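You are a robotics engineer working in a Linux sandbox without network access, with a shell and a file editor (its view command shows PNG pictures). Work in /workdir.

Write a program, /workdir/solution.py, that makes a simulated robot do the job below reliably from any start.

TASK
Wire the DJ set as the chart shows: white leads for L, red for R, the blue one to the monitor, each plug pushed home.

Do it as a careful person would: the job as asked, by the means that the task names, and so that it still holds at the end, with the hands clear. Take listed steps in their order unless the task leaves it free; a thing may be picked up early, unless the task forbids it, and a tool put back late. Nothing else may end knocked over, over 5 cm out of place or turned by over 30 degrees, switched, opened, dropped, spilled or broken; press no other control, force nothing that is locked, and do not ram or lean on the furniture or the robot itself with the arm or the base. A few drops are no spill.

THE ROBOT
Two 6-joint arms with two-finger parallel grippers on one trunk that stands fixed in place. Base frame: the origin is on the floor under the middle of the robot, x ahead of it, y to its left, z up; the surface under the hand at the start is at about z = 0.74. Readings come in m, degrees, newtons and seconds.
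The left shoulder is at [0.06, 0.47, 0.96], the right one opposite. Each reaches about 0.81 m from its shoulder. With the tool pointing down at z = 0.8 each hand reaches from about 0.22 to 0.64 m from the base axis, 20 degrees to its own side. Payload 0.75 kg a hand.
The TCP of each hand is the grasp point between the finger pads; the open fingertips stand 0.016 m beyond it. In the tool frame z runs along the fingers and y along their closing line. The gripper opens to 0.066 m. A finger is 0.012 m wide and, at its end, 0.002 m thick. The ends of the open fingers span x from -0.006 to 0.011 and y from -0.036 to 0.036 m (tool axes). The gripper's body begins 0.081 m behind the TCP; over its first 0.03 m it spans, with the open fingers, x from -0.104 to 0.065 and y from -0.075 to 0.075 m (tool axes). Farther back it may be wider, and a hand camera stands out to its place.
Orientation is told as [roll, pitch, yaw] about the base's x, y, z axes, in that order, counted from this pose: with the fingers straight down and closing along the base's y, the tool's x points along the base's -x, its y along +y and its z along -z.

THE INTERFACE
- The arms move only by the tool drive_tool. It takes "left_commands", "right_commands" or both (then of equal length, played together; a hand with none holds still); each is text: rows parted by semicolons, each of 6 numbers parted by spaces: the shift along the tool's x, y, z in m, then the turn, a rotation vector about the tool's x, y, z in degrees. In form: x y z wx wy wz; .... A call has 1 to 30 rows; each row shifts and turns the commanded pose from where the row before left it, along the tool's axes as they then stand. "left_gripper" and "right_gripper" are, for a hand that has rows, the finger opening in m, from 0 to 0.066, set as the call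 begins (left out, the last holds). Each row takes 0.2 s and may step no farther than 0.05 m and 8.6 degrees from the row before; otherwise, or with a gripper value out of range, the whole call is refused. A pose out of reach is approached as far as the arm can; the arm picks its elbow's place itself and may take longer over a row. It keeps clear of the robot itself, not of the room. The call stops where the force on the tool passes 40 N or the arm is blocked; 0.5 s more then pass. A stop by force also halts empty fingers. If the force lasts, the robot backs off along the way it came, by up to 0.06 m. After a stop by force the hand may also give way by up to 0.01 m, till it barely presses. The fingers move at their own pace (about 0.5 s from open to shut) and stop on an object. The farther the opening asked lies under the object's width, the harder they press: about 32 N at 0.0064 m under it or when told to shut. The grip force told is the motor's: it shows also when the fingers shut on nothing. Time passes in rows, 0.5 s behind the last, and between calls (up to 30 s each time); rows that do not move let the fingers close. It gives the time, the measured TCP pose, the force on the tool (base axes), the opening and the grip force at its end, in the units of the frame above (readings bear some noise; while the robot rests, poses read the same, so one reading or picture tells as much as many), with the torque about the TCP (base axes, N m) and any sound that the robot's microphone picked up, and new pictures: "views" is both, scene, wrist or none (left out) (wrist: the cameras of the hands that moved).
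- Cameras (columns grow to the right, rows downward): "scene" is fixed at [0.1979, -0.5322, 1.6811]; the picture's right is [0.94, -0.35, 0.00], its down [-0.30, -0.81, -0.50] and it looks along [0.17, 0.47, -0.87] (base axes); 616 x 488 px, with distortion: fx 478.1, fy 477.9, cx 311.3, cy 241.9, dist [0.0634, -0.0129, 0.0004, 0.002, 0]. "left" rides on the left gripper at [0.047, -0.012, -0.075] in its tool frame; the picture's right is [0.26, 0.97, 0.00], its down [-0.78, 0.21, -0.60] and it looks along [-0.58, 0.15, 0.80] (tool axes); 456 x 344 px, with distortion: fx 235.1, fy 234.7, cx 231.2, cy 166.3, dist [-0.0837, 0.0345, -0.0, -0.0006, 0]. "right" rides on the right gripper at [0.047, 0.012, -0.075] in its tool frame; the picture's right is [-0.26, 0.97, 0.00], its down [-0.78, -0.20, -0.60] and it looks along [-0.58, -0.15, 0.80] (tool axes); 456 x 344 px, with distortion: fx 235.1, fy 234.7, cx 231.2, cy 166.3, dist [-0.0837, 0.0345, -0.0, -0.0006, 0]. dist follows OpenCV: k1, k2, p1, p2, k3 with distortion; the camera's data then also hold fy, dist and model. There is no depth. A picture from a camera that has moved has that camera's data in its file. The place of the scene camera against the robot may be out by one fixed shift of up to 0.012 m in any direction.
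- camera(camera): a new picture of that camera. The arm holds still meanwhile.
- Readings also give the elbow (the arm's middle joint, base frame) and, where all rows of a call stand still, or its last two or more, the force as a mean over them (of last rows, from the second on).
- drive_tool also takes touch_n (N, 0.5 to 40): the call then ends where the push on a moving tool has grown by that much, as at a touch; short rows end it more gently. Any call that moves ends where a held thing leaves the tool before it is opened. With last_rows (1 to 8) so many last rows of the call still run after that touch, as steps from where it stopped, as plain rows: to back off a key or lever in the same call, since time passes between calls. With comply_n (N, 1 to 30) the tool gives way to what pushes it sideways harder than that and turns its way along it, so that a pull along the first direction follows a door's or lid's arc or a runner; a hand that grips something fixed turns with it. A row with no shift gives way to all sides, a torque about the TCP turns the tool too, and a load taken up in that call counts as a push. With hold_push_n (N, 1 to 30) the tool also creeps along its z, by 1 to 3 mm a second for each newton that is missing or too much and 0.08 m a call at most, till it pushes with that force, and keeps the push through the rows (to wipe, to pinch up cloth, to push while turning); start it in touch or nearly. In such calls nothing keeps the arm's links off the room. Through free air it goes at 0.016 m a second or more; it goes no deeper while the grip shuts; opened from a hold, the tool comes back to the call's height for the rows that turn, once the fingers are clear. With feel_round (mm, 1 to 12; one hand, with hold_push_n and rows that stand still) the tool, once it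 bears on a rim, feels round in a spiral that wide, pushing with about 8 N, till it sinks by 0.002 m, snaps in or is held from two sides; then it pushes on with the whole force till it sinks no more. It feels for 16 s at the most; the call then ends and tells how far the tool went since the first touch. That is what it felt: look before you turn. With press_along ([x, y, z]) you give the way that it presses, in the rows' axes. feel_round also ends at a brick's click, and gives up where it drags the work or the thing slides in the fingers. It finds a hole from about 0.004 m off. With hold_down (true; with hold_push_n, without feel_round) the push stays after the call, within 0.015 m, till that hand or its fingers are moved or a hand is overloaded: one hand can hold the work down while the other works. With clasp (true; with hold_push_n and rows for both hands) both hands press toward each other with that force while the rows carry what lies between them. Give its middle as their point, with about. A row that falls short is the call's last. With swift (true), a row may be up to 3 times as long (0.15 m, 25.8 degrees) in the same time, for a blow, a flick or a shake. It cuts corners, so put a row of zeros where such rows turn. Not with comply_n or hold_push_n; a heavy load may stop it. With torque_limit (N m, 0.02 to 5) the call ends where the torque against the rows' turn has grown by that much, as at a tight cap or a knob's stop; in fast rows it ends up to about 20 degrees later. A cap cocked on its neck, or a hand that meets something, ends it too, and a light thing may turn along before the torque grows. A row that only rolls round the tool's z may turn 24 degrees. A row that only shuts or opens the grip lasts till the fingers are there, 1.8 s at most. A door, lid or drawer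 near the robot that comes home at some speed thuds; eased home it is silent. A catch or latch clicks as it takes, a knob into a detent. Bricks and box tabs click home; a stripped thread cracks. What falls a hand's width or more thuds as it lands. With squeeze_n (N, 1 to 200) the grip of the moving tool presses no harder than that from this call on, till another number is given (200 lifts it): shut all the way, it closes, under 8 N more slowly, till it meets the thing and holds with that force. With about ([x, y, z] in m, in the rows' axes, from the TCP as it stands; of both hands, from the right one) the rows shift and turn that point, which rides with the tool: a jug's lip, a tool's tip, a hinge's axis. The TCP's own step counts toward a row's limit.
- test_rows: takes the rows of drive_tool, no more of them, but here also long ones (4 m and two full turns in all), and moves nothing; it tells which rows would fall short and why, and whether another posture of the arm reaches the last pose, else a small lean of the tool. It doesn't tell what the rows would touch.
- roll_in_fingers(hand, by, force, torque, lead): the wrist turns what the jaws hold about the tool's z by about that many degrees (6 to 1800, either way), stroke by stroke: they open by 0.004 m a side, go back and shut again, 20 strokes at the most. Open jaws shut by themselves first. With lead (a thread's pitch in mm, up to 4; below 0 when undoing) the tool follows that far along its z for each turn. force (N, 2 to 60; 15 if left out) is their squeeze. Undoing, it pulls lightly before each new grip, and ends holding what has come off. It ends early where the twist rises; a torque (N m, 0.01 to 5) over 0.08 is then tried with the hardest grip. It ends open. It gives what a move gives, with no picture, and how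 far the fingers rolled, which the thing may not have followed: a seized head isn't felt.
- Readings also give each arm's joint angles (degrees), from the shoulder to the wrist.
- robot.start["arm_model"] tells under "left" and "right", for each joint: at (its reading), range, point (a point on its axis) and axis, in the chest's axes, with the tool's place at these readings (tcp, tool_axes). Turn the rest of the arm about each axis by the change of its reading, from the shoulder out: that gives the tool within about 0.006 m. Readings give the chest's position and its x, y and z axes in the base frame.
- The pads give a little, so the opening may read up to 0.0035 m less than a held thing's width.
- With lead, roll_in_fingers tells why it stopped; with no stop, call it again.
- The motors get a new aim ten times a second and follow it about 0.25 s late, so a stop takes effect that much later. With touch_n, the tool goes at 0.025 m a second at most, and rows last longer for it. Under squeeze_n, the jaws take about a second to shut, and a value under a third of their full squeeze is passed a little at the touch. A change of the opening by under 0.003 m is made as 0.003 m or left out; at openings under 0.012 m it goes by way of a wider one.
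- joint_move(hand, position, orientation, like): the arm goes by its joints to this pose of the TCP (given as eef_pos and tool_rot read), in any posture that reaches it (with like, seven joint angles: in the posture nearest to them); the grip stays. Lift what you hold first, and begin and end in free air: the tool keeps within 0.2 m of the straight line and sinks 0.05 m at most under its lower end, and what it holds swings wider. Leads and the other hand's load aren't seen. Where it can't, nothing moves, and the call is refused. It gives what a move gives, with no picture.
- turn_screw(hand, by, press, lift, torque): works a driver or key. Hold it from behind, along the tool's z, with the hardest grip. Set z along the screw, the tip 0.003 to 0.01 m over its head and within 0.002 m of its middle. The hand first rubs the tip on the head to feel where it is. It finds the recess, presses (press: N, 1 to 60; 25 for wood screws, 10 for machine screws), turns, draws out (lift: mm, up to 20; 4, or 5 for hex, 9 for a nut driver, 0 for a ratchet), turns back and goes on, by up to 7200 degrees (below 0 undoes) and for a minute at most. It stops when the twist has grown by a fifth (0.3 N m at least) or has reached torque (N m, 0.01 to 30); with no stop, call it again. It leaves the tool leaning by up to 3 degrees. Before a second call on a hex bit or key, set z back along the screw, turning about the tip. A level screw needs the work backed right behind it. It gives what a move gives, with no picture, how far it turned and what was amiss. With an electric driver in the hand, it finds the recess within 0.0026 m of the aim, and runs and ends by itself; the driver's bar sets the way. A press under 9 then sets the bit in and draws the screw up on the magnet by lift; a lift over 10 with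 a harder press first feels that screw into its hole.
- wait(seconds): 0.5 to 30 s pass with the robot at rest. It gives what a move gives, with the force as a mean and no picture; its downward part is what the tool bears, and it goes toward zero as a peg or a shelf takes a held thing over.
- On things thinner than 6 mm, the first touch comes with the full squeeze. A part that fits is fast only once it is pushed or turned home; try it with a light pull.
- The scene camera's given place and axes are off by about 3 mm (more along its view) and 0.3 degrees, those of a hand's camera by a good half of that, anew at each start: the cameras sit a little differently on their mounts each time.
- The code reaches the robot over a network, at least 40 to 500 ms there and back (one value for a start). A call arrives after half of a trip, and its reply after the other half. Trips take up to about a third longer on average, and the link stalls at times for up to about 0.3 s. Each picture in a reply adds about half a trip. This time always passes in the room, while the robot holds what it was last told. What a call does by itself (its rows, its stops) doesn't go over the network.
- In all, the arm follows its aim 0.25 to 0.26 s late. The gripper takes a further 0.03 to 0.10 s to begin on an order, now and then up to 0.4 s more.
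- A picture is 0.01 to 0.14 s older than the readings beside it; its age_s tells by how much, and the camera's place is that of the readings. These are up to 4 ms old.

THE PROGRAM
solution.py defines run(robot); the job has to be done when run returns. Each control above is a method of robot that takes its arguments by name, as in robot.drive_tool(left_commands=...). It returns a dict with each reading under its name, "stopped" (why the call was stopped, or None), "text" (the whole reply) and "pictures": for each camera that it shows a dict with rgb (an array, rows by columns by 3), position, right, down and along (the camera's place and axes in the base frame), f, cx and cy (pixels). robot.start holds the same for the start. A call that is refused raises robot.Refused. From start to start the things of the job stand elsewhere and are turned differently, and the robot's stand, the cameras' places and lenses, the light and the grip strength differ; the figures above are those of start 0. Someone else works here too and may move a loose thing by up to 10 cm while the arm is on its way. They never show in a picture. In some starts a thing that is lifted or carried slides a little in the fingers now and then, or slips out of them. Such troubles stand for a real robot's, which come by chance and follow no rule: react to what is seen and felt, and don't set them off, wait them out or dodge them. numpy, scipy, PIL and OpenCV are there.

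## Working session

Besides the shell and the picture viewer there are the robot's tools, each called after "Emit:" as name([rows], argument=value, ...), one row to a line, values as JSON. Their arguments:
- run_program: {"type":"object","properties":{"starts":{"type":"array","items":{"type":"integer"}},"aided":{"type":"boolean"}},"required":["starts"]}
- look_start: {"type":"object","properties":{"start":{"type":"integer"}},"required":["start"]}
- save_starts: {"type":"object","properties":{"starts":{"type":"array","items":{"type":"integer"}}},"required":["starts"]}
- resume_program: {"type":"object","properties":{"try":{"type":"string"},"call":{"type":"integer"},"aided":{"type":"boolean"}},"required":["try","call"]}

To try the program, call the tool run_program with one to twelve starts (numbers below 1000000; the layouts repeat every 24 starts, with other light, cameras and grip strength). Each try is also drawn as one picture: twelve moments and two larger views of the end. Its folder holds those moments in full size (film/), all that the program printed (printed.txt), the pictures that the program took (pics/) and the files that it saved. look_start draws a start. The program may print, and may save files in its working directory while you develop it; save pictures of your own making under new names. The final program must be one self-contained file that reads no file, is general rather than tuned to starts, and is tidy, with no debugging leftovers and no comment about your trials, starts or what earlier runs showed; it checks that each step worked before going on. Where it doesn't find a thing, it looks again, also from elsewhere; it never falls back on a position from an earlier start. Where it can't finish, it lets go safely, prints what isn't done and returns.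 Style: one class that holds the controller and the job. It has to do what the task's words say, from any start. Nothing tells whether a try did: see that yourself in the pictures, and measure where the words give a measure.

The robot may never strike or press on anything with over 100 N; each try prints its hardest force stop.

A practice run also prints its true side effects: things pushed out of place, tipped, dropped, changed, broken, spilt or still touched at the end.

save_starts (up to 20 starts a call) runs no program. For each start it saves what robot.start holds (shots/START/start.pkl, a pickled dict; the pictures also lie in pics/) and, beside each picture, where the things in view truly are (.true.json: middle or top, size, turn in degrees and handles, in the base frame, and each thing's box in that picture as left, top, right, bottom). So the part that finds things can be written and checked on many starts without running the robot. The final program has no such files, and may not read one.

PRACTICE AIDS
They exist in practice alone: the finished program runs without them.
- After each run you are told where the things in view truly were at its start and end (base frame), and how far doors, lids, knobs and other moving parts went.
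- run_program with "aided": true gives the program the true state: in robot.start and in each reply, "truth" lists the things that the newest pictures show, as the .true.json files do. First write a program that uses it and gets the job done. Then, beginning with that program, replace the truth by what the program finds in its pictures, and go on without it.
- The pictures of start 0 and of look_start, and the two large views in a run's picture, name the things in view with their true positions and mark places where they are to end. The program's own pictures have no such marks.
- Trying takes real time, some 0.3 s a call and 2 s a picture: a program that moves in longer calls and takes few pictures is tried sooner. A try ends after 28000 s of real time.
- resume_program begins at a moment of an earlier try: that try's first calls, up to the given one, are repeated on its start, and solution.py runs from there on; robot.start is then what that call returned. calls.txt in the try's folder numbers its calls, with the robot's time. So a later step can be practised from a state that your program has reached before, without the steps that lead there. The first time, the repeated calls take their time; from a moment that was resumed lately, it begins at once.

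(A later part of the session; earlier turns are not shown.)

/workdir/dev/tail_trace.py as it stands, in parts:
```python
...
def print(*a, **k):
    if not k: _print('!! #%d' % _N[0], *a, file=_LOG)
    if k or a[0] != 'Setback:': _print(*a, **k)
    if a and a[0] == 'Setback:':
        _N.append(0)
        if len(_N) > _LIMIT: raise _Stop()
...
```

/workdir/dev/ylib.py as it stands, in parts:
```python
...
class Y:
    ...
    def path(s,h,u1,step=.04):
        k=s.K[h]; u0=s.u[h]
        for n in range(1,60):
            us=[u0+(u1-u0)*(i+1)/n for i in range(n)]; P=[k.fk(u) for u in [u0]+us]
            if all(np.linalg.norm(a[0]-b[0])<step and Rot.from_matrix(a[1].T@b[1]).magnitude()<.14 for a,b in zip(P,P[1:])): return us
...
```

View /workdir/v/a.png

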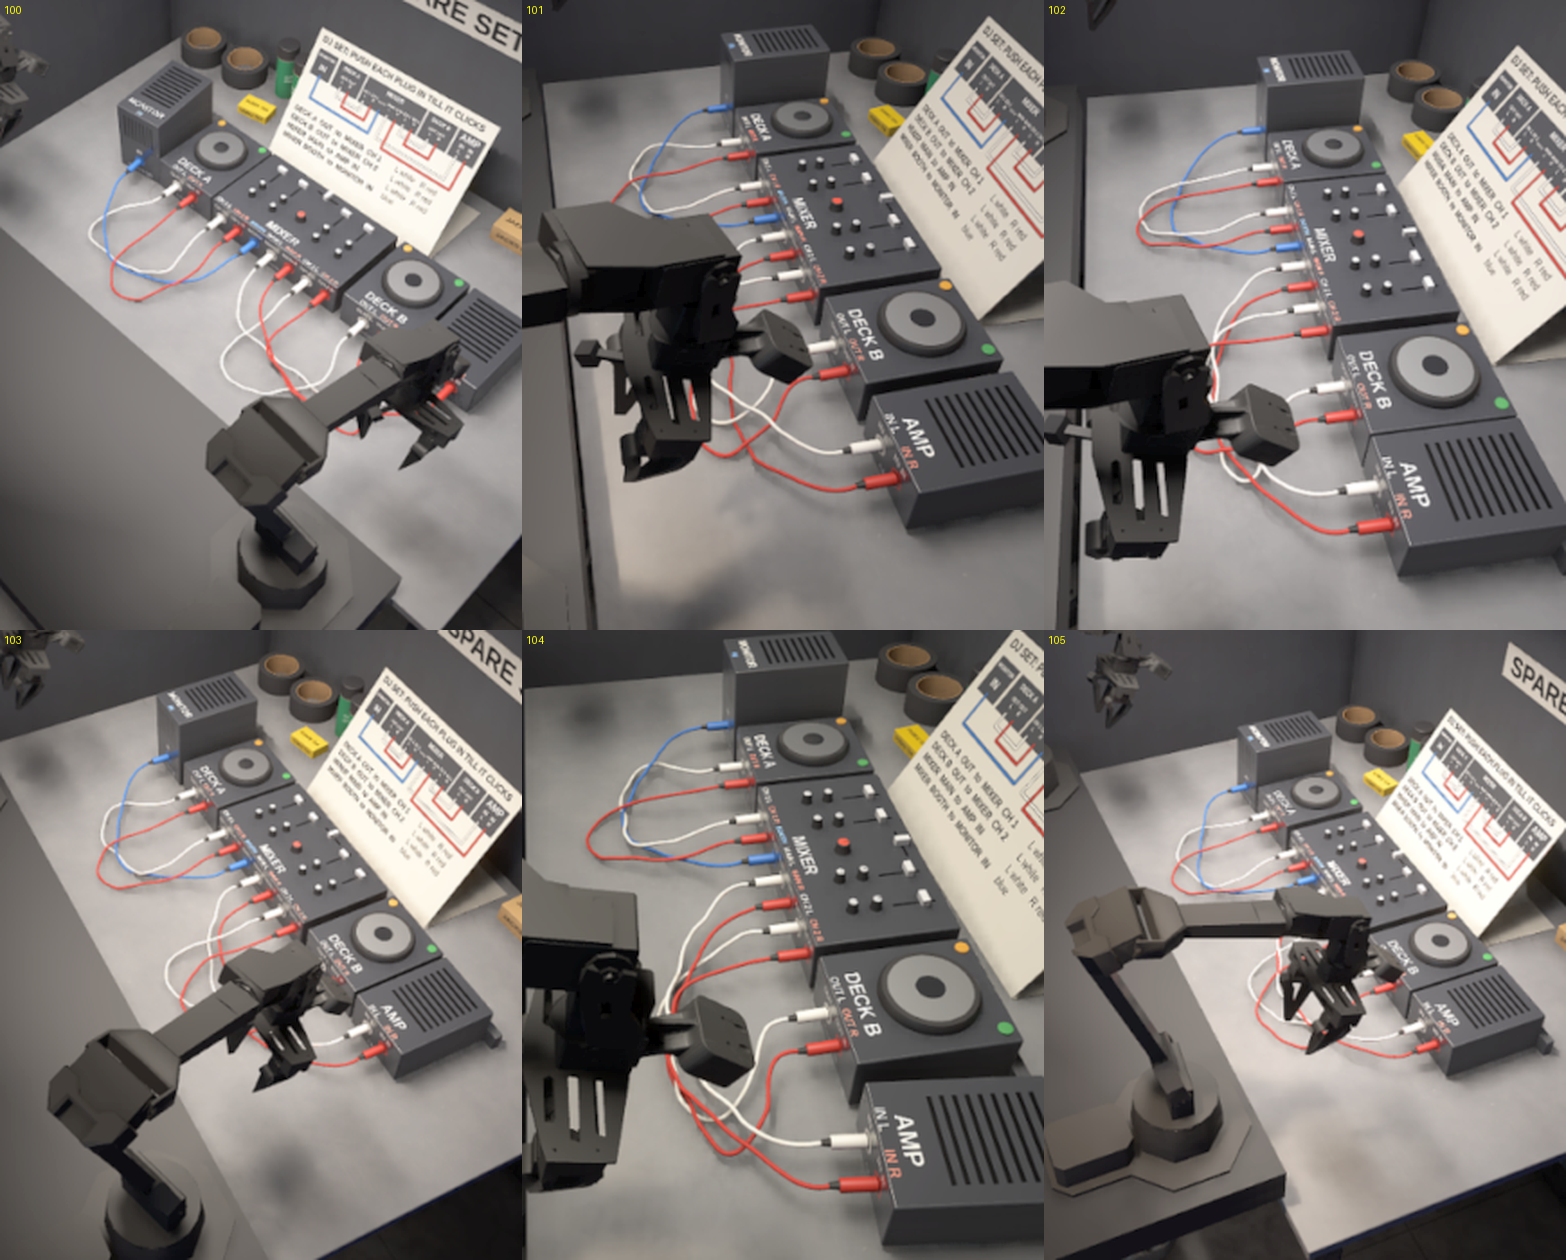

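View /workdir/v/b.png

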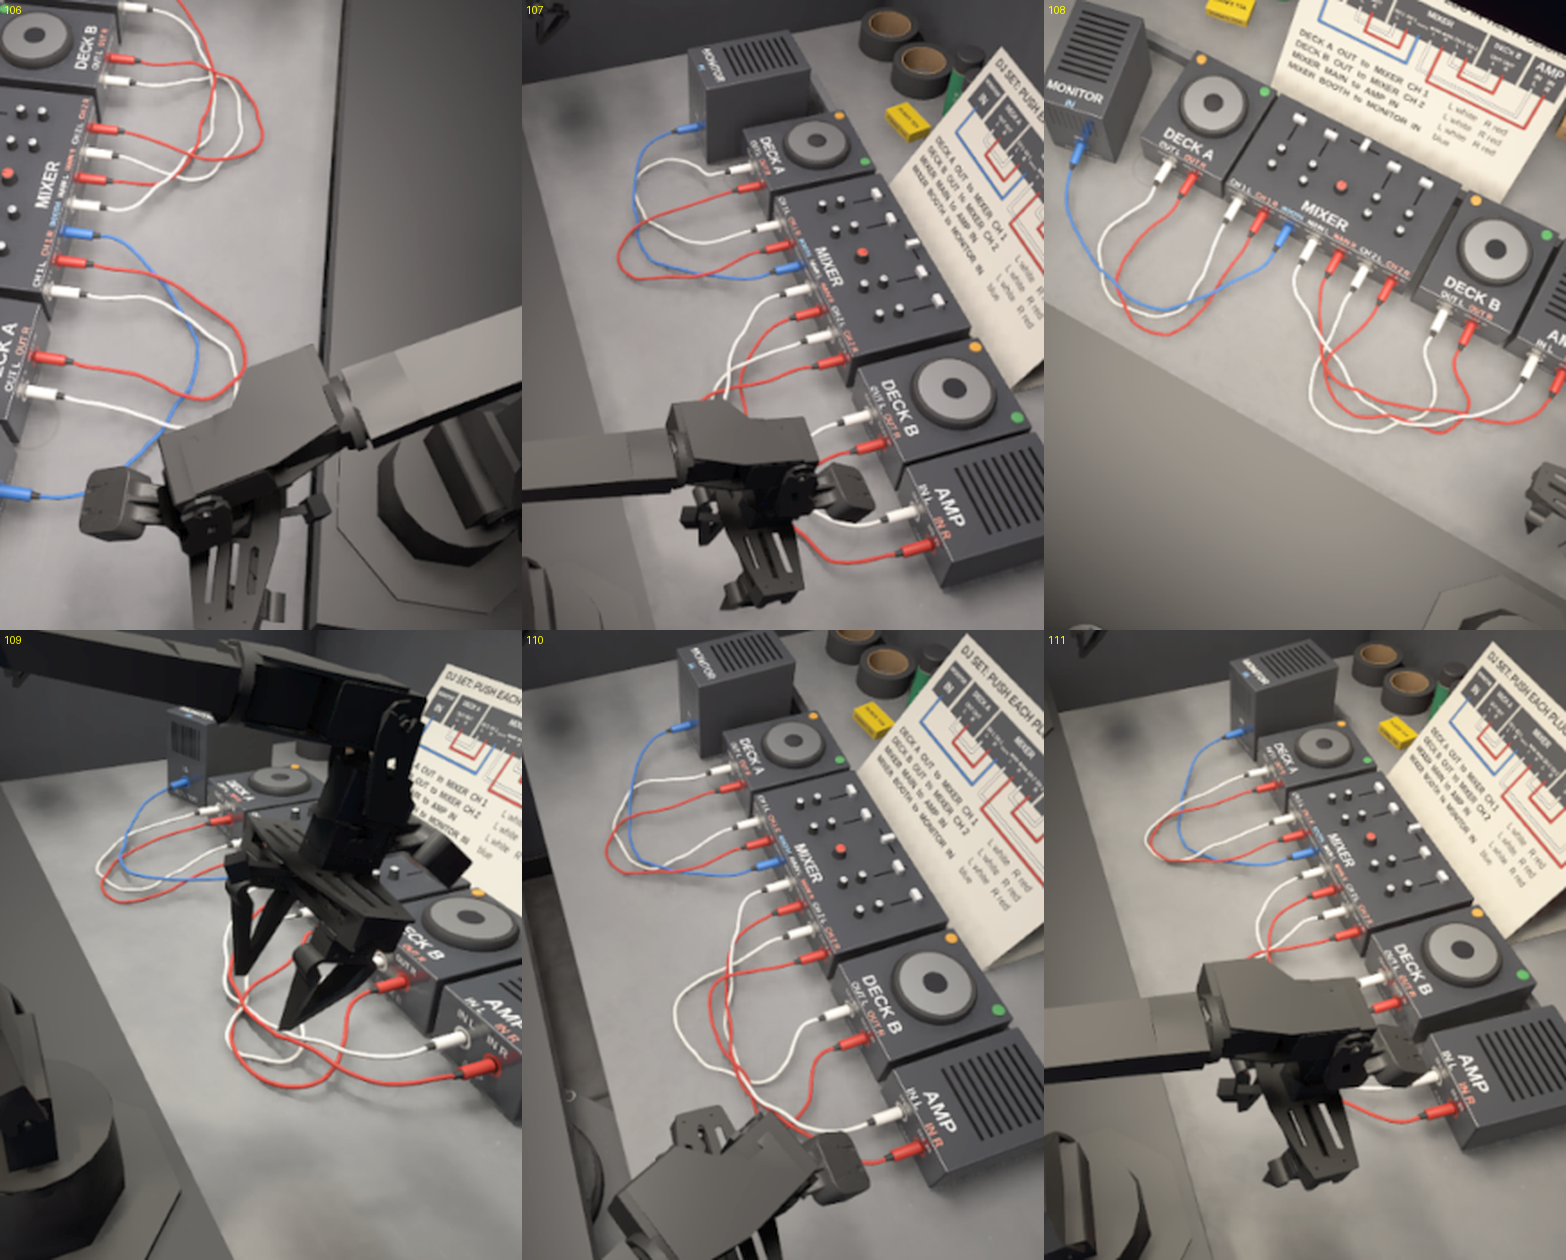

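```bash
cd /workdir; sed -n 60,110p solution.py; cat src/60_insert.py
```

```text
GOES = {name: "left" if SOCKETS[outer].along > 0 else "right" for outer, inner in CHART for name in (outer, inner)}
# Which of the leads of its colour a socket gets, counted from the robot, so that few cords cross.
LANE = {"MONITOR IN": 0, "DECK A OUT R": 0, "AMP IN R": 1, "DECK B OUT R": 2,
        "AMP IN L": 0, "DECK A OUT L": 1, "DECK B OUT L": 2}
DRAWN = {"left": 0.575, "right": 0.595}  # How far from the mixer's middle an outer plug may lie.

# A plug along its axis, from the middle of its coloured body toward the tip.
CONE_END, BODY_HALF, PIN_TIP = -0.0285, 0.0178, 0.0473
BODY_RADIUS, PIN_RADIUS, CORD_RADIUS = 0.0067, 0.0031, 0.0025
HOME = BODY_HALF - PIN_TIP  # The gap between tip and face when the plug is home.
LEAD_LENGTH, LEAD_SPAN = 0.565, 0.547  # Between the bodies of a taut lead, and of one lying loose.
HANG = 13  # Centimetres of cord between a socket and the table.
HALO = {"white": 0.002, "red": 0.0007, "blue": 0.0004}  # How much nearer than it is a held plug looks.
WIGGLE = 8  # The side load that works a tight plug in.
GRIP_AT, SHOVE_AT = -0.005, -0.029  # Where the pads hold the body, and where they lie behind it.

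# Corners of the finger at positive y, from its pad's plane, and the pad's middle, in tool axes.
FINGER = np.array([[10, 0, 17], [10, 3, 17], [-1, 0, 16], [-1, 3, 16], [21, 7, -36], [20, 23, -34],
                   [27, 12, -55], [27, 24, -55], [-32, 9, -55], [-32, 24, -55],
                   [8, 5, -62], [18, 10, -70], [18, 24, -70], [-36, 10, -78], [-36, 24, -78]]) / 1000
PAD = np.array([0.0045, 0.0, 0.011])
# Corners at positive y of the hand's rail, bracket, camera and wrist, in mm.
HAND_PARTS = (
    [(x, y, z) for x, y in ((-24, 76), (24, 76), (-38, 40), (34, 40)) for z in (-81, -112)],
    [(-104, 24, -95), (-62, 24, -112), (-72, 24, -140), (-114, 24, -123)],
    [(x, 25, z) for x in (36, 65) for z in (-66, -97)],
    [(x, 35, z) for x in (-35, 35) for z in (-112, -230)])

# Joints from the shoulder out: stiffness (N m / rad), play from friction, sag, limits.
STIFFNESS = np.array([2.1, 4.5, 5.7, 2.0, 3.4, 2.0]) / DEG
PLAY = np.array([0.17, 0.95, 0.5, 0.25, 0.25, 0.22]) * DEG
SAG = np.array([0.0, -0.8, -0.2, 0.0, 0.0, 0.0]) * DEG
MOST_LEAD = 0.08  # With its command farther ahead than this, an arm counts as blocked.
LOWEST = np.array([-110, -90, 34, -130, 10, -172]) * DEG
HIGHEST = np.array([110, 69, 170, 130, 125, 172]) * DEG

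# Poses of the left hand for looking (x, y, z, heading and tilt in degrees); the right one mirrors them.
CALIBRATION_TOUR = ((0.33, 0.12, 0.92, 0, 20), (0.36, 0.17, 0.9, 40, 20), (0.35, 0.25, 0.92, -70, 15),
                    (0.33, 0.28, 0.92, 0, 15), (0.33, 0.44, 0.95, 0, 5), (0.33, 0.33, 0.92, 80, 15))
SURVEYS = (((0.23, 0.46, 1.0, 0, -18), (0.23, 0.28, 1.0, 0, -18), (0.23, 0.1, 1.0, 0, -18)),
           ((0.33, 0.5, 0.98, 0, -22), (0.33, 0.34, 0.98, 0, -22), (0.33, 0.18, 0.98, 0, -22),
            (0.3, 0.04, 0.98, -20, -15)),
           ((0.33, 0.45, 0.96, -80, -10), (0.35, 0.3, 0.94, -80, -5), (0.33, 0.15, 0.94, -80, 0),
            (0.3, 0.12, 0.94, 70, -5)))


def unit(v):
    return v / np.linalg.norm(v, axis=-1, keepdims=True)


def norm(v):
    # ---- Plugging in ----

    def at_socket(self, held, name, gap, roll):
        """The tool's pose that holds a plug on a socket's axis, with this gap between tip and face."""
        mouth, inward = self.socket(name)
        return self.holding(held, mouth - inward * (gap + PIN_TIP), heading_of(inward), roll)

    def plan_push(self, side, held, name):
        """The easiest roll for pushing a held plug home."""
        options = [Record(roll=roll * DEG, cost=abs(roll) / 160,
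                          poses=[self.at_socket(held, name, gap, roll * DEG) for gap in (HOME, 0.025)])
                   for roll in range(-35, 36, 7)]
        state, self.state[name] = self.state[name], "empty"
        best = self.easiest(side, options, 0.02)
        self.state[name] = state
        return best

    @staticmethod
    def usual_hold(tilt, along=GRIP_AT, deeper=0.0):
        """How a plug lies in fingers that have this tilt to it and reach this much farther round it."""
        axis = np.array([-np.cos(tilt), 0.0, np.sin(tilt)])
        return Record(centre=PAD - Z * deeper - axis * along, axis=axis, doubt=0.001)

    def tip_offset(self, side, name):
        """The gap between the held plug's tip and a socket's face, and the tip's miss of its axis."""
        (centre, axis), (mouth, inward) = self.in_hand(side), self.socket(name)
        offset = centre + axis * PIN_TIP - mouth
        return -offset @ inward, offset - inward * (offset @ inward)

    def line_up(self, side, name):
        """Bring the held plug's tip before a socket, by sight; the roll that was chosen.

        The first looks are from a little aside, so that the ring shows between the fingers.
        """
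        held, device = self.arms[side].held, self.devices[SOCKETS[name].device]
        place, rotation = self.at_socket(held, name, 0.07, self.plan_push(side, held, name).roll)
        self.travel(side, place + rotation @ Y * -0.011 * OUTWARD[side], rotation, look=True)
        views = [self.view(side)]
        self.measure_held(views[0])
        found = self.search(name, views, 0.016, [device.heading]) and self.refine(name, views)
        if not found and SOCKETS[name].device != "mixer":
            device.lost = True
            raise RuntimeError("the socket %s is not seen" % name)
        plan = self.plan_push(side, held, name)
        if plan.ease < -1.85:
            raise RuntimeError("this grip does not reach %s" % name)
        for gap, aside in ((0.03, 0.007), (0.012, 0.0)):
            place, rotation = self.at_socket(held, name, gap, plan.roll)
            place = place + rotation @ (np.cross(Y, held.axis) * 0.7 - Y * OUTWARD[side]) * aside
            self.move({side: [(place - level(device.heading) * 0.008, rotation), (place, rotation)]}, 0.008, look=True)
            views.append(self.view(side))
            self.measure_held(views[-1])
            if not self.refine(name, views):
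                device.lost = True
                raise RuntimeError("the socket %s was lost from sight" % name)
        return plan.roll

    def push(self, side, name, roll, force, wiggle):
        """Push along a socket's axis, bending each joint by just the share that it bears.

        A plug jams when it is pressed sideways; a wiggle frees it by a side load that goes round twice.
        """
        arm, inward = self.arms[side], self.socket(name)[1]
        place, rotation = self.at_socket(arm.held, name, self.tip_offset(side, name)[0] - 0.004, roll)
        q, commands = self.solve(side, place, rotation), []
        jacobian = self.forward(side, q + arm.offset, True)
        sliding = np.clip(np.linalg.solve(jacobian, np.r_[inward, 0, 0, 0]) / 0.5, -1, 1)
        sag, play = self.slack(side, q)
        for lean in [turn(inward * step * 45 * DEG) @ Z * WIGGLE for step in range(16 * wiggle)] + [0, 0]:
            loads = np.outer(np.linspace(0, force, 30), inward) + lean
            bends = np.hstack([loads, np.cross(rotation @ arm.held.centre, loads)]) @ jacobian / STIFFNESS
            options = q + sag + play * sliding + bends
            allowed = norm((options - self.joints(side)) @ jacobian[:3].T) < MOST_LEAD
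            commands.append(options[max(allowed.sum() - 1, 0)])
        self.send({side: [(arm.command + commands[0]) / 2] + commands})

    def press(self, side, name, roll, goal, force, most, wiggle_from=np.inf):
        """Push on, harder when the plug sticks; the force that got its gap under goal, or None."""
        gap = self.tip_offset(side, name)[0]
        while gap > goal:
            if force > most or self.snapped or self.reply["stopped"] or self.reply[side + "_opening"] < 0.002:
                return None
            self.push(side, name, roll, force, force >= wiggle_from)
            before, gap = gap, self.tip_offset(side, name)[0]
            force += 4 * (before - gap < 0.0015)
        return force

    def ease_off(self, side, **options):
        q = self.joints(side)
        self.send({side: list(np.linspace(self.arms[side].command, q + self.slack(side, q)[0], 3)[1:])}, **options)

    def enter(self, side, name, roll):
        """Put the pin into the hole before it; False if it only meets the face.

        Pictures tell directions better than distances, so a touch corrects the socket's distance.
        """
        arm, device = self.arms[side], self.devices[SOCKETS[name].device]
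        held, inward, nearer = arm.held, level(device.heading), HALO[SOCKETS[name].colour]
        self.snapped = False
        for aside, up in ((0, 0.5), (0, 0.5), (0, 2.5), (0, -1.5), (2, 0.5), (-2, 0.5)):
            (place, rotation), aim = self.pose(side), (np.cross(Z, inward) * aside + Z * up) / 1000
            sight = self.socket(name)[0] - place - rotation @ arm.mount[0]
            device.centre += aim - sight * nearer / (sight @ inward)
            for gaps in ([0.005], [0.012, 0.005], [0.012, 0.005]):
                self.move({side: [self.at_socket(held, name, gap, roll) for gap in gaps]}, 0.003)
                if norm(self.tip_offset(side, name)[1]) < 0.001:
                    break
            self.feel(side, [self.at_socket(held, name, -0.003, roll)], 0.002)
            self.press(side, name, roll, -0.009, 0, 4)
            stall = self.tip_offset(side, name)[0]
            if stall < -0.003 and self.press(side, name, roll, max(stall - 0.004, -0.014), 4,
                                             16 if stall < -0.007 else 12):
                return True
            place, rotation = self.pose(side)
            device.centre -= aim
            self.move({side: [self.at_socket(held, name, max(stall, 0) + 0.012, roll)]}, 0.005, look=True)
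            view = self.view(side)
            self.measure_held(view)
            self.refine(name, [view])
            tip = place + rotation @ (held.centre + held.axis * PIN_TIP)
            nearer = np.clip((self.socket(name)[0] - tip) @ inward + 0.001, -0.003, 0.005)
        return False

    def push_home(self, side, name, roll):
        """Push the held plug until it snaps or slides in the fingers, and follow a device that gives way."""
        held, device = self.arms[side].held, self.devices[SOCKETS[name].device]
        stood, lay, force = device.centre.copy(), held.centre, 4
        shallow = (held.centre - PAD) @ np.cross(Y, held.axis) > 0.0035  # A wiggle would throw such a grip off.
        for _ in range(8):
            force = self.press(side, name, roll, HOME - 0.004, force, *((24,) if shallow else (36, 16)))
            self.ease_off(side, look=True)
            if not self.measure_held(self.view(side)):
                break
            beyond = HOME - self.tip_offset(side, name)[0]
            if beyond > 0.003:
                device.centre += level(device.heading) * (beyond + 0.004 * (not self.snapped))
            if self.snapped or force is None or norm(held.centre - lay) > 0.008 or norm(device.centre - stood) > 0.05:
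                break
        device.lost |= norm(device.centre - stood) > 0.005

    def plug_in(self, side, name):
        """Plug the held plug into a socket and let go of it."""
        for _ in range(2):
            roll = self.line_up(side, name)
            if self.enter(side, name, roll):
                self.push_home(side, name, roll)
                if self.snapped or self.tip_offset(side, name)[0] < -0.015 or self.reply[side + "_opening"] < 0.01:
                    self.state[name] = "home" if self.snapped else "in"
                    return self.release(side)
                self.move({side: [self.at_socket(self.arms[side].held, name, 0.03, roll)]}, 0.005)
                break
        self.devices[SOCKETS[name].device].lost = True
        raise RuntimeError("the pin did not go into %s" % name)

    # ---- Checking ----

    def inspect(self, name, view):
        """The gap of the plug that a view shows in a socket, or None; notes where its device has got to."""
        (mouth, inward), colour, plug = self.socket(name), SOCKETS[name].colour, None
        for aside, out in itertools.product((0, -0.007, 0.007, -0.014, 0.014), np.arange(-2, 11) * 0.005):
            if not plug or plug.share < (0.85 if out < 0.022 else 0.6):
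                fit = self.fit_plug(view, colour, mouth + np.cross(Z, inward) * aside - inward * (BODY_HALF + out),
                                    inward, Z, (0.005, 0.003, 0.0007, 8 * DEG, 2 * DEG), bare=False, shaded=True)
                plug = fit if not plug or fit.share > plug.share + 0.03 else plug
        if plug.share < 0.6:
            return None
        self.hide_plug(view, plug.centre, plug.axis, False)
        ring = max((self.fit_ring([view], colour, plug.centre + plug.axis * (BODY_HALF + out), heading_of(plug.axis),
                                  (0.01, 0.01, 0.001, 0.001)) for out in np.arange(5) * 0.005), key=lambda r: r.share)
        if ring.share < 0.5:
            return None
        device = self.devices[SOCKETS[name].device]
        if abs(ring.heading - device.heading) > 5 * DEG and SOCKETS[name].device != "mixer":
            device.heading = ring.heading
        device.centre += ring.centre - self.socket(name)[0]
        lines = np.column_stack([plug.axis, unit(view.place - ring.centre)])
        return np.linalg.lstsq(lines, ring.centre - plug.centre, rcond=None)[0][0] - PIN_TIP

    def check(self, name):
        """Look how a plug sits in its socket, and push it home from behind unless it is."""
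        self.checks[name] += 1
        plug, holds = self.plugs[name], [self.usual_hold(degrees * DEG, SHOVE_AT, 0.005) for degrees in (20, 28, 36)]
        plan, held = max(((self.plan_push(side, held, name), held) for held in holds for side in SIDES),
                         key=lambda pair: pair[0].ease)
        side, inward, gap, views = plan.side, self.socket(name)[1], None, []
        for back, aside, up in ((0.015, 0.0, 0.04), (0.0, 0.012, 0.07), (0.04, -0.012, 0.04)):
            place, rotation = self.at_socket(held, name, HOME + back, plan.roll)
            self.travel(side, place + np.cross(Z, inward) * aside + Z * up, rotation, opening=0.05, look=True)
            views.append(self.view(side))
            gap = self.inspect(name, self.view(side))
            if gap is not None:
                break
        if gap is None and len(self.search(name, views, 0.02, [heading_of(inward)])) > 1:
            self.state[name], plug.seen = "empty", False
            plug.centre, plug.axis = np.r_[(self.socket(name)[0] - inward * 0.05)[:2], TABLE + BODY_RADIUS], inward
            raise RuntimeError("the plug has come out of %s" % name)
        if self.state[name] == "home" and (gap is None or gap < HOME + 0.003):
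            self.state[name] = "checked"
            return
        if gap is None and self.checks[name] % 3:
            self.devices[SOCKETS[name].device].lost = True
            self.find_devices(views + self.tour(SURVEYS[0]))
            raise RuntimeError("the plug in %s is not seen" % name)
        gap = HOME + 0.012 if gap is None else gap
        place, rotation = self.at_socket(held, name, gap, plan.roll)
        self.move({side: [(place + Z * 0.03, rotation)]}, 0.015, opening=0.024)
        self.feel(side, [(place + Z * 0.01, rotation), (place, rotation)], 0.005)
        self.grip(side, 0.0)
        self.arms[side].held, held.plug, self.snapped = held, plug, False
        self.press(side, name, plan.roll, HOME - 0.016, 0, 36, 16)
        self.ease_off(side)
        self.state[name] = "home" if self.snapped or gap < HOME + 0.002 and self.checks[name] > 2 else "in"
        self.release(side)
```

```bash
cd /workdir; cat src/70_job.py; ls dev; ls runs/039_start24
```

```text
    # ---- The job ----

    def prepare(self):
        """Calibrate the arms, find the devices and the plugs and choose a socket for each plug."""
        views = self.tour(CALIBRATION_TOUR)
        for stations in SURVEYS:
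            self.overview = self.tour(stations)
            views += self.overview
            if self.calibrate(views):
                self.note(views)
                self.find_devices(views)
                if not all(plug.seen for plug in self.loose()):
                    self.survey(True)
                for colour in COLOURS:
                    self.pair_up(colour)
                self.surveyed = True
                return True
        raise RuntimeError("the row of devices was not found")

    def plan(self, plug, name):
        """The arm and tilt with which a plug is most easily both taken and pushed home."""
        plans = []
        for side, degrees in itertools.product(SIDES, (12, 18, 24, 30, 36)):
            grasp = self.plan_grasp(side, plug, [degrees * DEG], 20)
            if grasp.ease > 0:
                grasp.ease = min(grasp.ease, self.plan_push(side, self.usual_hold(grasp.tilt), name).ease)
                grasp.ease *= 1 - abs(degrees - 22) / 80 if grasp.ease > 0 else 1
            plans.append(grasp)
        return max(plans, key=lambda plan: plan.ease)

    def outward(self, plug):
        """How far a plug lies from the mixer's middle toward the side that its lead goes to."""
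        return (plug.centre[1] - self.devices["mixer"].centre[1]) * OUTWARD[GOES[plug.socket]]

    def to_draw(self, plug):
        """Whether this is the outer plug of a loose lead whose other plug is not yet clear of the middle."""
        mate = self.plugs[MATE[plug.socket]]
        if plug.socket not in LANE or self.state[mate.socket] != "empty" or plug.draws > 7 or mate.laid and mate.seen:
            return False
        end = self.outward(mate) + LEAD_SPAN if mate.seen else self.outward(plug)
        return end < DRAWN[GOES[plug.socket]] - 0.04

    def blocking(self, plug):
        """The loose plug that would lie worst under or beyond this one's cord once that is in.

        Gives it with the harm, from 0 to 1, and the place where it would be out of the way.
        """
        socket, mouth = SOCKETS[plug.socket], self.socket(plug.socket)[0]
        worst = Record(plug=None, harm=0.0)
        for other in self.loose():
            if other is not plug and other.centre is not None:
                sense, (out, aside, _) = np.sign(SOCKETS[other.socket].along - socket.along), mouth - other.centre
                shortfall = (0.07 if out < 0.08 else 0.045) + aside * sense
                harm = np.clip(shortfall / 0.045, 0, 1)
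                harm *= np.clip((0.2 - out) / 0.04, 0, 1) if socket.device == "mixer" else 1
                if harm > worst.harm:
                    worst = Record(plug=other, harm=harm, place=other.centre + Y * sense * (shortfall + 0.04))
        return worst

    def urgency(self, plug):
        """Leads are drawn out from the nearest on; then the mixer is wired from its ends inward, and the rest."""
        if self.to_draw(plug):
            rank = 8 - plug.centre[0] - (not plug.seen)
        else:
            inner = 3 + plug.centre[0] + 1.5 * abs(SOCKETS[plug.socket].along)
            rank = (plug.socket not in LANE) * inner - self.blocking(plug).harm
        return rank - 2 * (plug.tries // 6)

    def any_grasp(self, plug, liked=None):
        """The easiest grasp of a plug that is only to be moved, by the liked arm if that can."""
        grasps = [self.plan_grasp(side, plug, np.array([30, 20, 40, 10, 0]) * DEG, 35) for side in SIDES]
        return max(grasps, key=lambda grasp: grasp.ease + (grasp.side == liked))

    def take(self, plug, liked=None):
        """Pick up a plug that is only to be moved; the arm's side."""
        grasp = self.any_grasp(plug, liked)
        if grasp.ease < -1.9:
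            plug.balks = 2
            raise RuntimeError("a %s plug is out of reach" % plug.colour)
        self.pick(grasp.side, plug, grasp.tilt, 35)
        return grasp.side

    def draw_out(self, plug):
        """Draw a lead a stretch toward its side and note which lead of the other side it catches and drags along.

        The other hand holds back a lead that it has caught before.
        """
        side, mate, caught = GOES[plug.socket], self.plugs[MATE[plug.socket]], self.plugs.get(plug.caught)
        before = {other.socket: self.outward(other) for other in self.loose()
                  if other.seen and GOES[other.socket] != side}
        plug.draws += 1
        if plug.caught in before and caught.balks == 0 and self.outward(plug) + self.outward(caught) > 0.4 and all(
                self.any_grasp(own, GOES[own.socket]).side == GOES[own.socket] for own in (plug, caught)):
            self.take(caught, OTHER[side])
        rest = DRAWN[side] - self.outward(plug)
        aim = plug.centre + Y * OUTWARD[side] * (rest if rest < 0.25 else rest / 2)
        aim[0] += (mate.centre[0] - aim[0]) / 2 if mate.seen else 0
        self.lay_down(self.take(plug, side), (aim, Y * OUTWARD[side]))
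        plug.tries = 0
        plug.draws += 2 * (DRAWN[side] - self.outward(plug) > rest - 0.03)
        self.let_go()
        self.survey(False)
        drag, name = max(((place - self.outward(self.plugs[name]), name) for name, place in before.items()),
                         default=(0, None))
        if drag > 0.05:
            plug.caught = name if name in LANE else MATE[name]
            self.plugs[plug.caught].caught = plug.socket

    def connect(self, plug):
        """Take a plug to its socket or, if that is awkward from where it lies, to a better place."""
        blocked = self.blocking(plug)
        if blocked.harm > 0.6 and blocked.plug.seen and blocked.plug.shifts < 1:
            blocked.plug.shifts += 1
            return self.lay_down(self.take(blocked.plug), (blocked.place, blocked.plug.axis))
        if DEVICES[SOCKETS[plug.socket].device].loose:
            self.devices[SOCKETS[plug.socket].device].lost = True
            self.find_devices([self.look_at(self.socket(plug.socket)[0], 0.22), *self.overview])
        plan = self.plan(plug, plug.socket)
        if plan.ease < (0 if plug.laid else 0.4):
            return self.lay_down(self.take(plug))
        self.pick(plan.side, plug, plan.tilt, 20)
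        held = self.arms[plan.side].held
        if held.axis @ self.usual_hold(plan.tilt).axis < np.cos(14 * DEG) or (
                self.plan_push(plan.side, held, plug.socket).ease < -1.8):
            return self.lay_down(plan.side)
        self.plug_in(plan.side, plug.socket)

    def next_plug(self, loose):
        """Look round and return the most urgent of these plugs; if that isn't seen, look again thoroughly."""
        for thorough in (False, True):
            if thorough or not self.surveyed:
                self.survey(thorough)
            plug = max((plug for plug in loose if plug.centre is not None), key=self.urgency, default=None)
            if plug and (plug.seen or thorough):
                return plug
        for plug in loose:
            plug.tries += 5
        raise RuntimeError("no plug is found to go on with")

    def step(self):
        """Do the next piece of the job; False if none is left."""
        unsure = [name for name, state in self.state.items() if state in ("in", "home") and self.checks[name] < 8]
        urgent = [name for name in unsure if self.state[name] == "in"]
        loose = [plug for plug in self.loose() if plug.tries < 15]
        if urgent or unsure and not loose:
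            self.check((urgent or unsure)[0])
        elif loose:
            plug = self.next_plug(loose)
            hard = plug.balks > 1 or not plug.seen
            action = self.tug if hard else self.draw_out if self.to_draw(plug) else self.connect
            plug.tries += action != self.draw_out
            self.surveyed = False
            action(plug)
        return bool(unsure or loose)

    def let_go(self):
        """Lay down whatever is held, or note where it fell, and steady an arm that was stopped."""
        for side, arm in self.arms.items():
            if arm.held and self.reply[side + "_opening"] < 0.004:
                centre, axis = self.in_hand(side)
                plug, arm.held = arm.held.plug, None
                plug.centre, plug.axis, plug.seen = np.r_[centre[:2], TABLE + BODY_RADIUS], axis, False
            if arm.adrift:
                place, rotation = self.pose(side)
                if place[2] < 0.86:
                    self.move({side: [(place + Z * 0.04 - X * 0.02, rotation)]}, 0.012)
                self.anchor(side)
            if arm.held:
                self.lay_down(side)

    def withdraw(self):
        self.tour(SURVEYS[0][:1])
        return True

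    def attempt(self, action):
        """The result of an action begun with free hands, or None after a setback."""
        try:
            self.let_go()
            return action()
        except (RuntimeError, self.robot.Refused) as setback:
            print("Setback:", setback)
            return None

    def wire(self):
        """Do the job, take the hands away and print what isn't done."""
        if self.attempt(self.prepare) or self.attempt(self.prepare):
            for _ in range(120):
                if self.attempt(self.step) is False:
                    break
        if not any(self.attempt(self.withdraw) for _ in range(3)):
            for side in SIDES:
                self.grip(side, 0.03)
        undone = [name for name, state in self.state.items() if state not in ("home", "checked")]
        print("Not done: " + ", ".join(undone) if undone else "All plugs are home.")


def run(robot):
    Wiring(robot).wire()
F0.pkl
F1.pkl
F12.pkl
F18.pkl
__pycache__
a1.py
a10.py
a11.py
a2.py
a3.py
a4.py
a5.py
a6.py
a7.py
a8.py
a9.py
al.npy
al.py
b1.txt
ba0.py
build.py
cal11.pkl
cal12.pkl
cal16.pkl
cal18.pkl
cal19.pkl
cal2.pkl
cal23.pkl
cal3.pkl
cal6.pkl
cal8.pkl
core.py
core_old.py
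dbg.py
drag.py
e1.py
e2.py
e3.py
e30.py
e31.py
e32.py
e4.py
ed.py
endm.py
expr.py
far.pkl
feat0.py
fm.py
hold_data.py
holds.pkl
hv.py
ins.py
kin.py
lag.npy
lg.py
lib.py
lint.py
m1.py
mkx.py
mont.py
o1.txt
o2.txt
o21.txt
o38.txt
ov.py
pairs.py
plot.py
rec.py
resume.py
src_013
src_014
src_016
src_017
src_029
src_030
src_037
src_039
t1.py
t10.py
t11.py
t12.py
t13.py
t14.py
t15.py
t16.py
t17.py
t18.py
t19.py
t2.py
t20.py
t21.py
t22.py
t23.py
t24.py
t25.py
t26.py
t27.py
t28.py
t29.py
t3.py
t30.py
t31.py
t32.py
t33.py
t34.py
t35.py
t36.py
t37.py
t38.py
t39.py
t4.py
t40.py
t5.py
t6.py
t7.py
t8.py
t9.py
tail_resume.py
tail_survey.py
tail_trace.py
top.py
truths.pkl
x.py
x1.py
x2.py
xlib.py
ylib.py
zoom.py
calls.txt
film
film.png
log.txt
pics
printed.txt
rec.pkl
solution.py
```

```bash
cd /workdir; grep -n "snapped" src/*.py | head; cat dev/tail_trace.py | sed -n 1,200p; grep -h "RESULT" runs/039_start*/log.txt | head -20
```

```text
src/00_head.py:168:        self.snapped = False
src/10_motion.py:154:            self.snapped |= "snap" in str(self.reply.get("heard"))
src/60_insert.py:81:            if force > most or self.snapped or self.reply["stopped"] or self.reply[side + "_opening"] < 0.002:
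src/60_insert.py:99:        self.snapped = False
src/60_insert.py:136:                device.centre += level(device.heading) * (beyond + 0.004 * (not self.snapped))
src/60_insert.py:137:            if self.snapped or force is None or norm(held.centre - lay) > 0.008 or norm(device.centre - stood) > 0.05:
src/60_insert.py:147:                if self.snapped or self.tip_offset(side, name)[0] < -0.015 or self.reply[side + "_opening"] < 0.01:
src/60_insert.py:148:                    self.state[name] = "home" if self.snapped else "in"
src/60_insert.py:209:        self.arms[side].held, held.plug, self.snapped = held, plug, False
src/60_insert.py:212:        self.state[name] = "home" if self.snapped or gap < HOME + 0.002 and self.checks[name] > 2 else "in"


# ======== development tracer (not part of the program) ========
import copy, inspect as _inspect, pickle, time, traceback, os
_LOG = open('log.txt', 'w', buffering=1); _REC = open('rec.pkl', 'wb'); _W = [None]; _N = [0]
np.set_printoptions(suppress=True, linewidth=250, precision=1)
def _say(*a): print(*a, file=_LOG)
def _mm(v): return np.round(np.asarray(v, float) * 1000, 1)
def _light(w):
    return copy.deepcopy(dict(arms=w.arms, devices=w.devices, state=w.state, plugs=w.plugs, checks=w.checks))
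def _pack(r):
    r = dict(r); r['pictures'] = {k: {**p, 'rgb': cv2.imencode('.png', p['rgb'], [cv2.IMWRITE_PNG_COMPRESSION, 1])[1]} for k, p in r.get('pictures', {}).items()}
    return r
class _Proxy:
    def __init__(s, robot):
        s._r = robot; s.start = robot.start; s.Refused = robot.Refused
        pickle.dump((0, 'start', None, _pack(robot.start), None), _REC)
    def __getattr__(s, name):
        def call(**kw):
            st = [f.function for f in _inspect.stack(0)[1:] if f.function in vars(Wiring) and f.function not in ('send', 'wire', 'connect', 'attempt', 'step', 'next_plug', 'plug_in', 'press')][::-1]
            r = getattr(s._r, name)(**kw); _N[0] += 1
            hs = [h for h in SIDES if h + '_commands' in kw] or [kw.get('hand', kw.get('camera', 'left'))]
            _say(f"#{_N[0]} t{r.get('clock')} {'>'.join(st)}", *[f"{h[0]}{_mm(r[h+'_eef_pos'])} F{np.round(r[h+'_wrist_force']).astype(int)} o{r[h+'_opening']*1000:.1f}" for h in hs if h + '_eef_pos' in r],
                 'PIC' * bool(r.get('pictures')), 'HEARD ' + str(r['heard']) if r.get('heard') else '', 'STOP ' + r['stopped'][:170] if r.get('stopped') else '',
                 *[l[:200] for l in r['text'].split('\n') if (':' not in l[:45] or 'short' in l and 'stopped' not in l) and 'joints allow' not in l])
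            pickle.dump((_N[0], '>'.join(st), kw, _pack(r), _light(_W[0])), _REC); _REC.flush()
            return r
        return call
def _wrap(name, after):
    f = getattr(Wiring, name)
    def g(self, *a, **k):
        out = f(self, *a, **k)
        try: after(self, out, *a, **k)
        except Exception: _say('trace error', name, traceback.format_exc(limit=1))
        return out
    setattr(Wiring, name, g)
def _moved(w, out, goals, *a, **k):
    for h, poses in goals.items():
        p, R = w.pose(h); e = p - poses[-1][0]; r = turn_of(R @ poses[-1][1].T) / DEG
        if norm(e) > .004 or norm(r) > 1.5 or os.environ.get('ALLERR'): _say('     err', h[0], _mm(e), r, 'sag', w.arms[h].sag / DEG, 'play', w.arms[h].play / DEG)
_wrap('move', _moved)
_wrap('calibrate', lambda w, o, v: _say('  CAL', o, *[w.arms[h].offset / DEG for h in SIDES], *[_mm(w.arms[h].mount_shift) for h in SIDES], _mm(w.devices['mixer'].centre) if w.devices else ''))
_AB = dict(zip(SOCKETS, 'MON aL aR 1L 1R BOO mL mR 2L 2R bL bR pL pR'.split()))
def _pl(p): return _AB[p.socket] + (f":{p.centre[0]*1000:.0f},{p.centre[1]*1000:.0f},{heading_of(p.axis)/DEG:.0f}" if p.centre is not None else '') + '?' * (not p.seen)
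_wrap('note', lambda w, o, v, c=COLOURS, were=None: _say('  NOTE', ' '.join(_pl(p) for p in w.loose() if p.colour in c)))
_wrap('prepare', lambda w, o: _say('== PAIRS', ' '.join(_pl(p) for p in w.loose()), 'mixer', _mm(w.devices['mixer'].centre)))
_wrap('next_plug', lambda w, p, l: _say('== NEXT #%d' % _N[0], _pl(p), 'tug' if p.balks > 1 or not p.seen else 'draw' if w.to_draw(p) else 'ease %.2f' % w.plan(p, p.socket).ease + (',%s:%.1f' % (_AB[w.blocking(p).plug.socket], w.blocking(p).harm) if w.blocking(p).harm > .25 else ''), 'missing', *[_pl(q) for q in l if not q.seen]))
_wrap('follow', lambda w, o, p: _say('== LAID', _pl(p), 'mate', _pl(w.plugs[MATE[p.socket]])))
_wrap('free_spot', lambda w, o, *a: _say('  spot', _mm(o[:2]), o[2]))
def _held(w, o, v):
    h = w.arms[v.side].held; _say('  held', o, _mm(h.centre), 'tilt %.1f yaw %.1f' % (np.arctan2(h.axis[2], -h.axis[0]) / DEG, h.axis[1] / DEG), 'tip', _mm(h.centre + h.axis * PIN_TIP), 'share %.2f' % max(_S[-16:])); _S.clear()
_wrap('measure_held', _held)
_W.append(0); _W.append(0)
_S = []
def _fp(w, o, *a, **k):
    if k.get('shaded'): _S.append(o.share)
_wrap('fit_plug', _fp)
def _fr(w, o, *a, **k): _W[2] = o.share
_wrap('fit_ring', _fr)
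_wrap('refine', lambda w, o, n, v, *a: _say('  ring', n, o, _mm(w.socket(n)[0]), '%.1f' % (heading_of(w.socket(n)[1]) / DEG), 'share %.2f' % _W[2], len(v)))
def _tip(w, o, side, name, *a):
    if w.arms[side].held:
        g, m = w.tip_offset(side, name); _say('  tip gap', _mm(g), 'miss', _mm(m), *(['force', str(a[1])] if len(a) > 1 else ['->', o]))
for _n in ('line_up', 'enter', 'push', 'push_home'): _wrap(_n, _tip)
_wrap('plug_in', lambda w, o, s, n: _say('== RESULT', n, w.state[n], 'device', _mm(w.devices[SOCKETS[n].device].centre)))
_wrap('locate', lambda w, o, n, v: _say('  locate', n, o, _mm(w.socket(n)[0]), '%.0f' % (heading_of(w.socket(n)[1]) / DEG)))
_wrap('inspect', lambda w, o, n, v: _say('== INSPECT', n, w.state[n], 'gap', None if o is None else _mm(o)))
_print = print
def print(*a, **k):
    if not k: _print('!! #%d' % _N[0], *a, file=_LOG)
    if k or a[0] != 'Setback:': _print(*a, **k)
    if a and a[0] == 'Setback:':
        _N.append(0)
        if len(_N) > _LIMIT: raise _Stop()
class _Stop(BaseException): pass
_LIMIT = 16
def run(robot):
    w = _W[0] = Wiring(_Proxy(robot))
    try: w.wire()
    except _Stop: _print('stopped', sum(v in ('home', 'checked') for v in w.state.values()), 'home')
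    except Exception:
        _say(traceback.format_exc()); raise
    _say('== END', w.state)
    try: w.let_go(); w.tour(SURVEYS[0])
    except Exception: pass
== RESULT CH 1 L home device [526.6 -32.4 785.9]
== RESULT CH 2 R home device [525.1 -31.7 784.6]
== RESULT CH 2 L home device [526.5 -31.6 785.6]
== RESULT MAIN R home device [524.9 -32.4 784.7]
== RESULT CH 1 R home device [525.7 -32.3 785.2]
== RESULT BOOTH home device [525.9 -32.2 784.8]
== RESULT MAIN L home device [523.9 -32.6 785.1]
== RESULT DECK A OUT R home device [525.4 212.9 784.9]
== RESULT DECK A OUT L home device [523.2 212.6 785.6]
== RESULT MONITOR IN home device [527.3 366.2 784.6]
== RESULT DECK B OUT L home device [ 522.3 -276.9  785.8]
== RESULT DECK B OUT R home device [ 526.6 -281.6  784.5]
== RESULT AMP IN L home device [ 521.9 -426.3  785.1]
== RESULT AMP IN R home device [ 523.  -426.2  785. ]
== RESULT CH 2 R home device [571.3 114.8 785.6]
== RESULT CH 2 L home device [568.9 114.9 787.1]
== RESULT MAIN R home device [570.1 114.8 786.1]
== RESULT CH 1 L home device [565.7 114.9 786.5]
== RESULT BOOTH home device [572.8 115.7 785.9]
== RESULT CH 1 R home device [568.4 114.9 786. ]
```

```bash
cd /workdir/dev; cat > t41.py <<'EOF'
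import pickle,glob,sys,numpy as np
def load(d):
    f=open(d+'/rec.pkl','rb'); out=[]
    while True:
        try: n,st,kw,r,w=pickle.load(f)
        except EOFError: break
        except Exception as e: print('err',e); break
        out.append((n,st,r.get('truth'),r.get('heard')))
    return out
sys.path.insert(0,'..')
import solution
from solution import *
d=sys.argv[1]
R=load(d)
names=set()
for n,st,t,h in R:
    for x in t or []: names.add(x.get('name'))
print(names)
print([t for n,st,t,h in R if t][-1][:6])
print(set(str(h) for n,st,t,h in R))
EOF
python3 t41.py ../runs/039_start24 | cut -c1-2500
```

```text
{'white lead', 'red lead', 'blue plug', 'blue lead', 'red plug', 'white plug'}
[{'name': 'white lead', 'centre': [0.39, -0.222, 0.761], 'corners': [[0.336, -0.298, 0.742], [0.418, -0.322, 0.763], [0.482, -0.119, 0.785], [0.363, -0.126, 0.761]], 'top_z': 0.785}, {'name': 'white plug', 'centre': [0.518, -0.12, 0.785], 'size': [0.014, 0.014, 0.076], 'yaw': 87.0, 'tilt': 90, 'foot_top_z': [0.777, 0.793]}, {'name': 'white plug', 'centre': [0.518, -0.257, 0.785], 'size': [0.014, 0.014, 0.076], 'yaw': -95.0, 'tilt': 90, 'foot_top_z': [0.777, 0.793]}, {'name': 'red lead', 'centre': [0.392, -0.267, 0.762], 'corners': [[0.36, -0.169, 0.758], [0.366, -0.377, 0.744], [0.482, -0.302, 0.785], [0.482, -0.165, 0.785]], 'top_z': 0.785}, {'name': 'red plug', 'centre': [0.518, -0.165, 0.785], 'size': [0.014, 0.014, 0.076], 'yaw': 84.0, 'tilt': 90, 'foot_top_z': [0.777, 0.792]}, {'name': 'red plug', 'centre': [0.518, -0.302, 0.785], 'size': [0.014, 0.014, 0.076], 'yaw': 91.0, 'tilt': 90, 'foot_top_z': [0.777, 0.793]}]
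{'snap', 'None'}
```

```bash
cd /workdir/dev; cat > t42.py <<'EOF'
import pickle,glob,sys,numpy as np,re
sys.path.insert(0,'..')
from solution import *
from multiprocessing import Pool
def work(d):
    f=open(d+'/rec.pkl','rb'); hist={}; snaps=[]
    while True:
        try: n,st,kw,r,w=pickle.load(f)
        except Exception: break
        if r.get('heard'): snaps.append(n)
        for x in r.get('truth') or []:
            if 'plug' in x['name'] and abs(x['centre'][2]-.785)<.0015 and x.get('tilt',0)>=87 and st and 'push' not in st and 'enter' not in st and 'line_up' not in st and 'pick' not in st and 'lay' not in st:
                c=x['centre']; key=next((k for k in hist if k[0]==x['name'][0] and abs(k[1]-c[1])<.02),(x['name'][0],c[1]))
                h=hist.setdefault(key,[])
                if not h or h[-1][1:]!=(c[0],c[1]): h.append((n,c[0],c[1]))
    out=[d[-7:]+' snaps %d'%len(snaps)]
    for k in sorted(hist,key=lambda k:-k[1]):
        h=hist[k]; out.append('%s%+.3f:'%k+'>'.join('%d'%round(v[1]*1000) for i,v in enumerate(h) if i==0 or v[1]!=h[i-1][1]))
    return ' '.join(out)
with Pool(4) as p:
    for l in p.map(work,sorted(glob.glob('../runs/039_*'))): print(l)
EOF
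python3 t42.py | cut -c1-700
```

```text
start24 snaps 14 b+0.368:518 w+0.236:518 w+0.105:518 b+0.015:518 r-0.075:517 w-0.120:518 r-0.164:517>518 w-0.257:518 r-0.302:518 r-0.447:517
start25 snaps 14 b+0.521:563 w+0.386:568 w+0.255:567 b+0.165:566 r+0.075:568 w+0.030:566>567 r-0.015:567>568 w-0.103:567>566 r-0.152:567 r-0.301:568
start26 snaps 14 b+0.360:517 w+0.243:518 w+0.105:516>517 b+0.015:517>518 r-0.075:518 w-0.121:517>518 r-0.165:518 w-0.252:518 r-0.297:518 r-0.448:518
start27 snaps 14 b+0.459:518 w+0.340:517 w+0.205:518 b+0.115:518 w+0.070:518 r+0.025:507>515>518 w-0.020:518 r-0.066:518 w-0.159:517 r-0.204:517 w-0.309:486 w-0.335:518 r-0.369:507>518
start31 snaps 14 b+0.460:517 w+0.337:517 w+0.205:516 b+0.115:517 r+0.025:516 w-0.020:517>518 r-0.065:517>518 w-0.152:517>518 r-0.197:517 r-0.348:518
start32 snaps 14 b+0.359:518 w+0.238:518 w+0.105:516>517 b+0.015:517>518 r-0.075:517 w-0.120:517 r-0.165:517>518 w-0.253:518 r-0.298:518 r-0.457:505>504>518
start37 snaps 14 b+0.372:508>510 w+0.237:518 r+0.193:517 w+0.105:517 r+0.060:517>518 b+0.015:518 w-0.030:518 w-0.120:517 r-0.165:517 w-0.259:518 r-0.304:518
start40 snaps 14 b+0.369:507 w+0.241:518 w+0.105:518 b+0.015:518 r-0.075:518 w-0.121:518 r-0.166:518 w-0.252:518 r-0.298:517 r-0.448:517
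start43 snaps 14 b+0.467:510 w+0.343:518 w+0.205:518 b+0.115:518 w+0.070:518 r+0.025:518 w-0.020:518 r-0.065:517 w-0.152:516>514 r-0.204:515 w-0.304:518 r-0.349:518
start44 snaps 14 b+0.458:517 w+0.342:517 w+0.205:518 b+0.115:518 r+0.025:517 w-0.020:518 r-0.065:517>518 w-0.153:518 r-0.198:518 r-0.364:518
start45 snaps 14 b+0.360:480 w+0.237:517 w+0.105:518 b+0.015:518 w-0.030:518 r-0.075:518 w-0.120:518 r-0.165:518 w-0.258:517 r-0.304:518 w-0.421:517 r-0.467:511>517
start47 snaps 14 b+0.544:540 w+0.438:567 r+0.393:567>566 w+0.306:568 r+0.260:568 b+0.215:568 w+0.170:568 r+0.125:568 w+0.080:567 r+0.035:568 w-0.057:567 r-0.102:568 w-0.203:546 w-0.225:568 r-0.262:554>568
```

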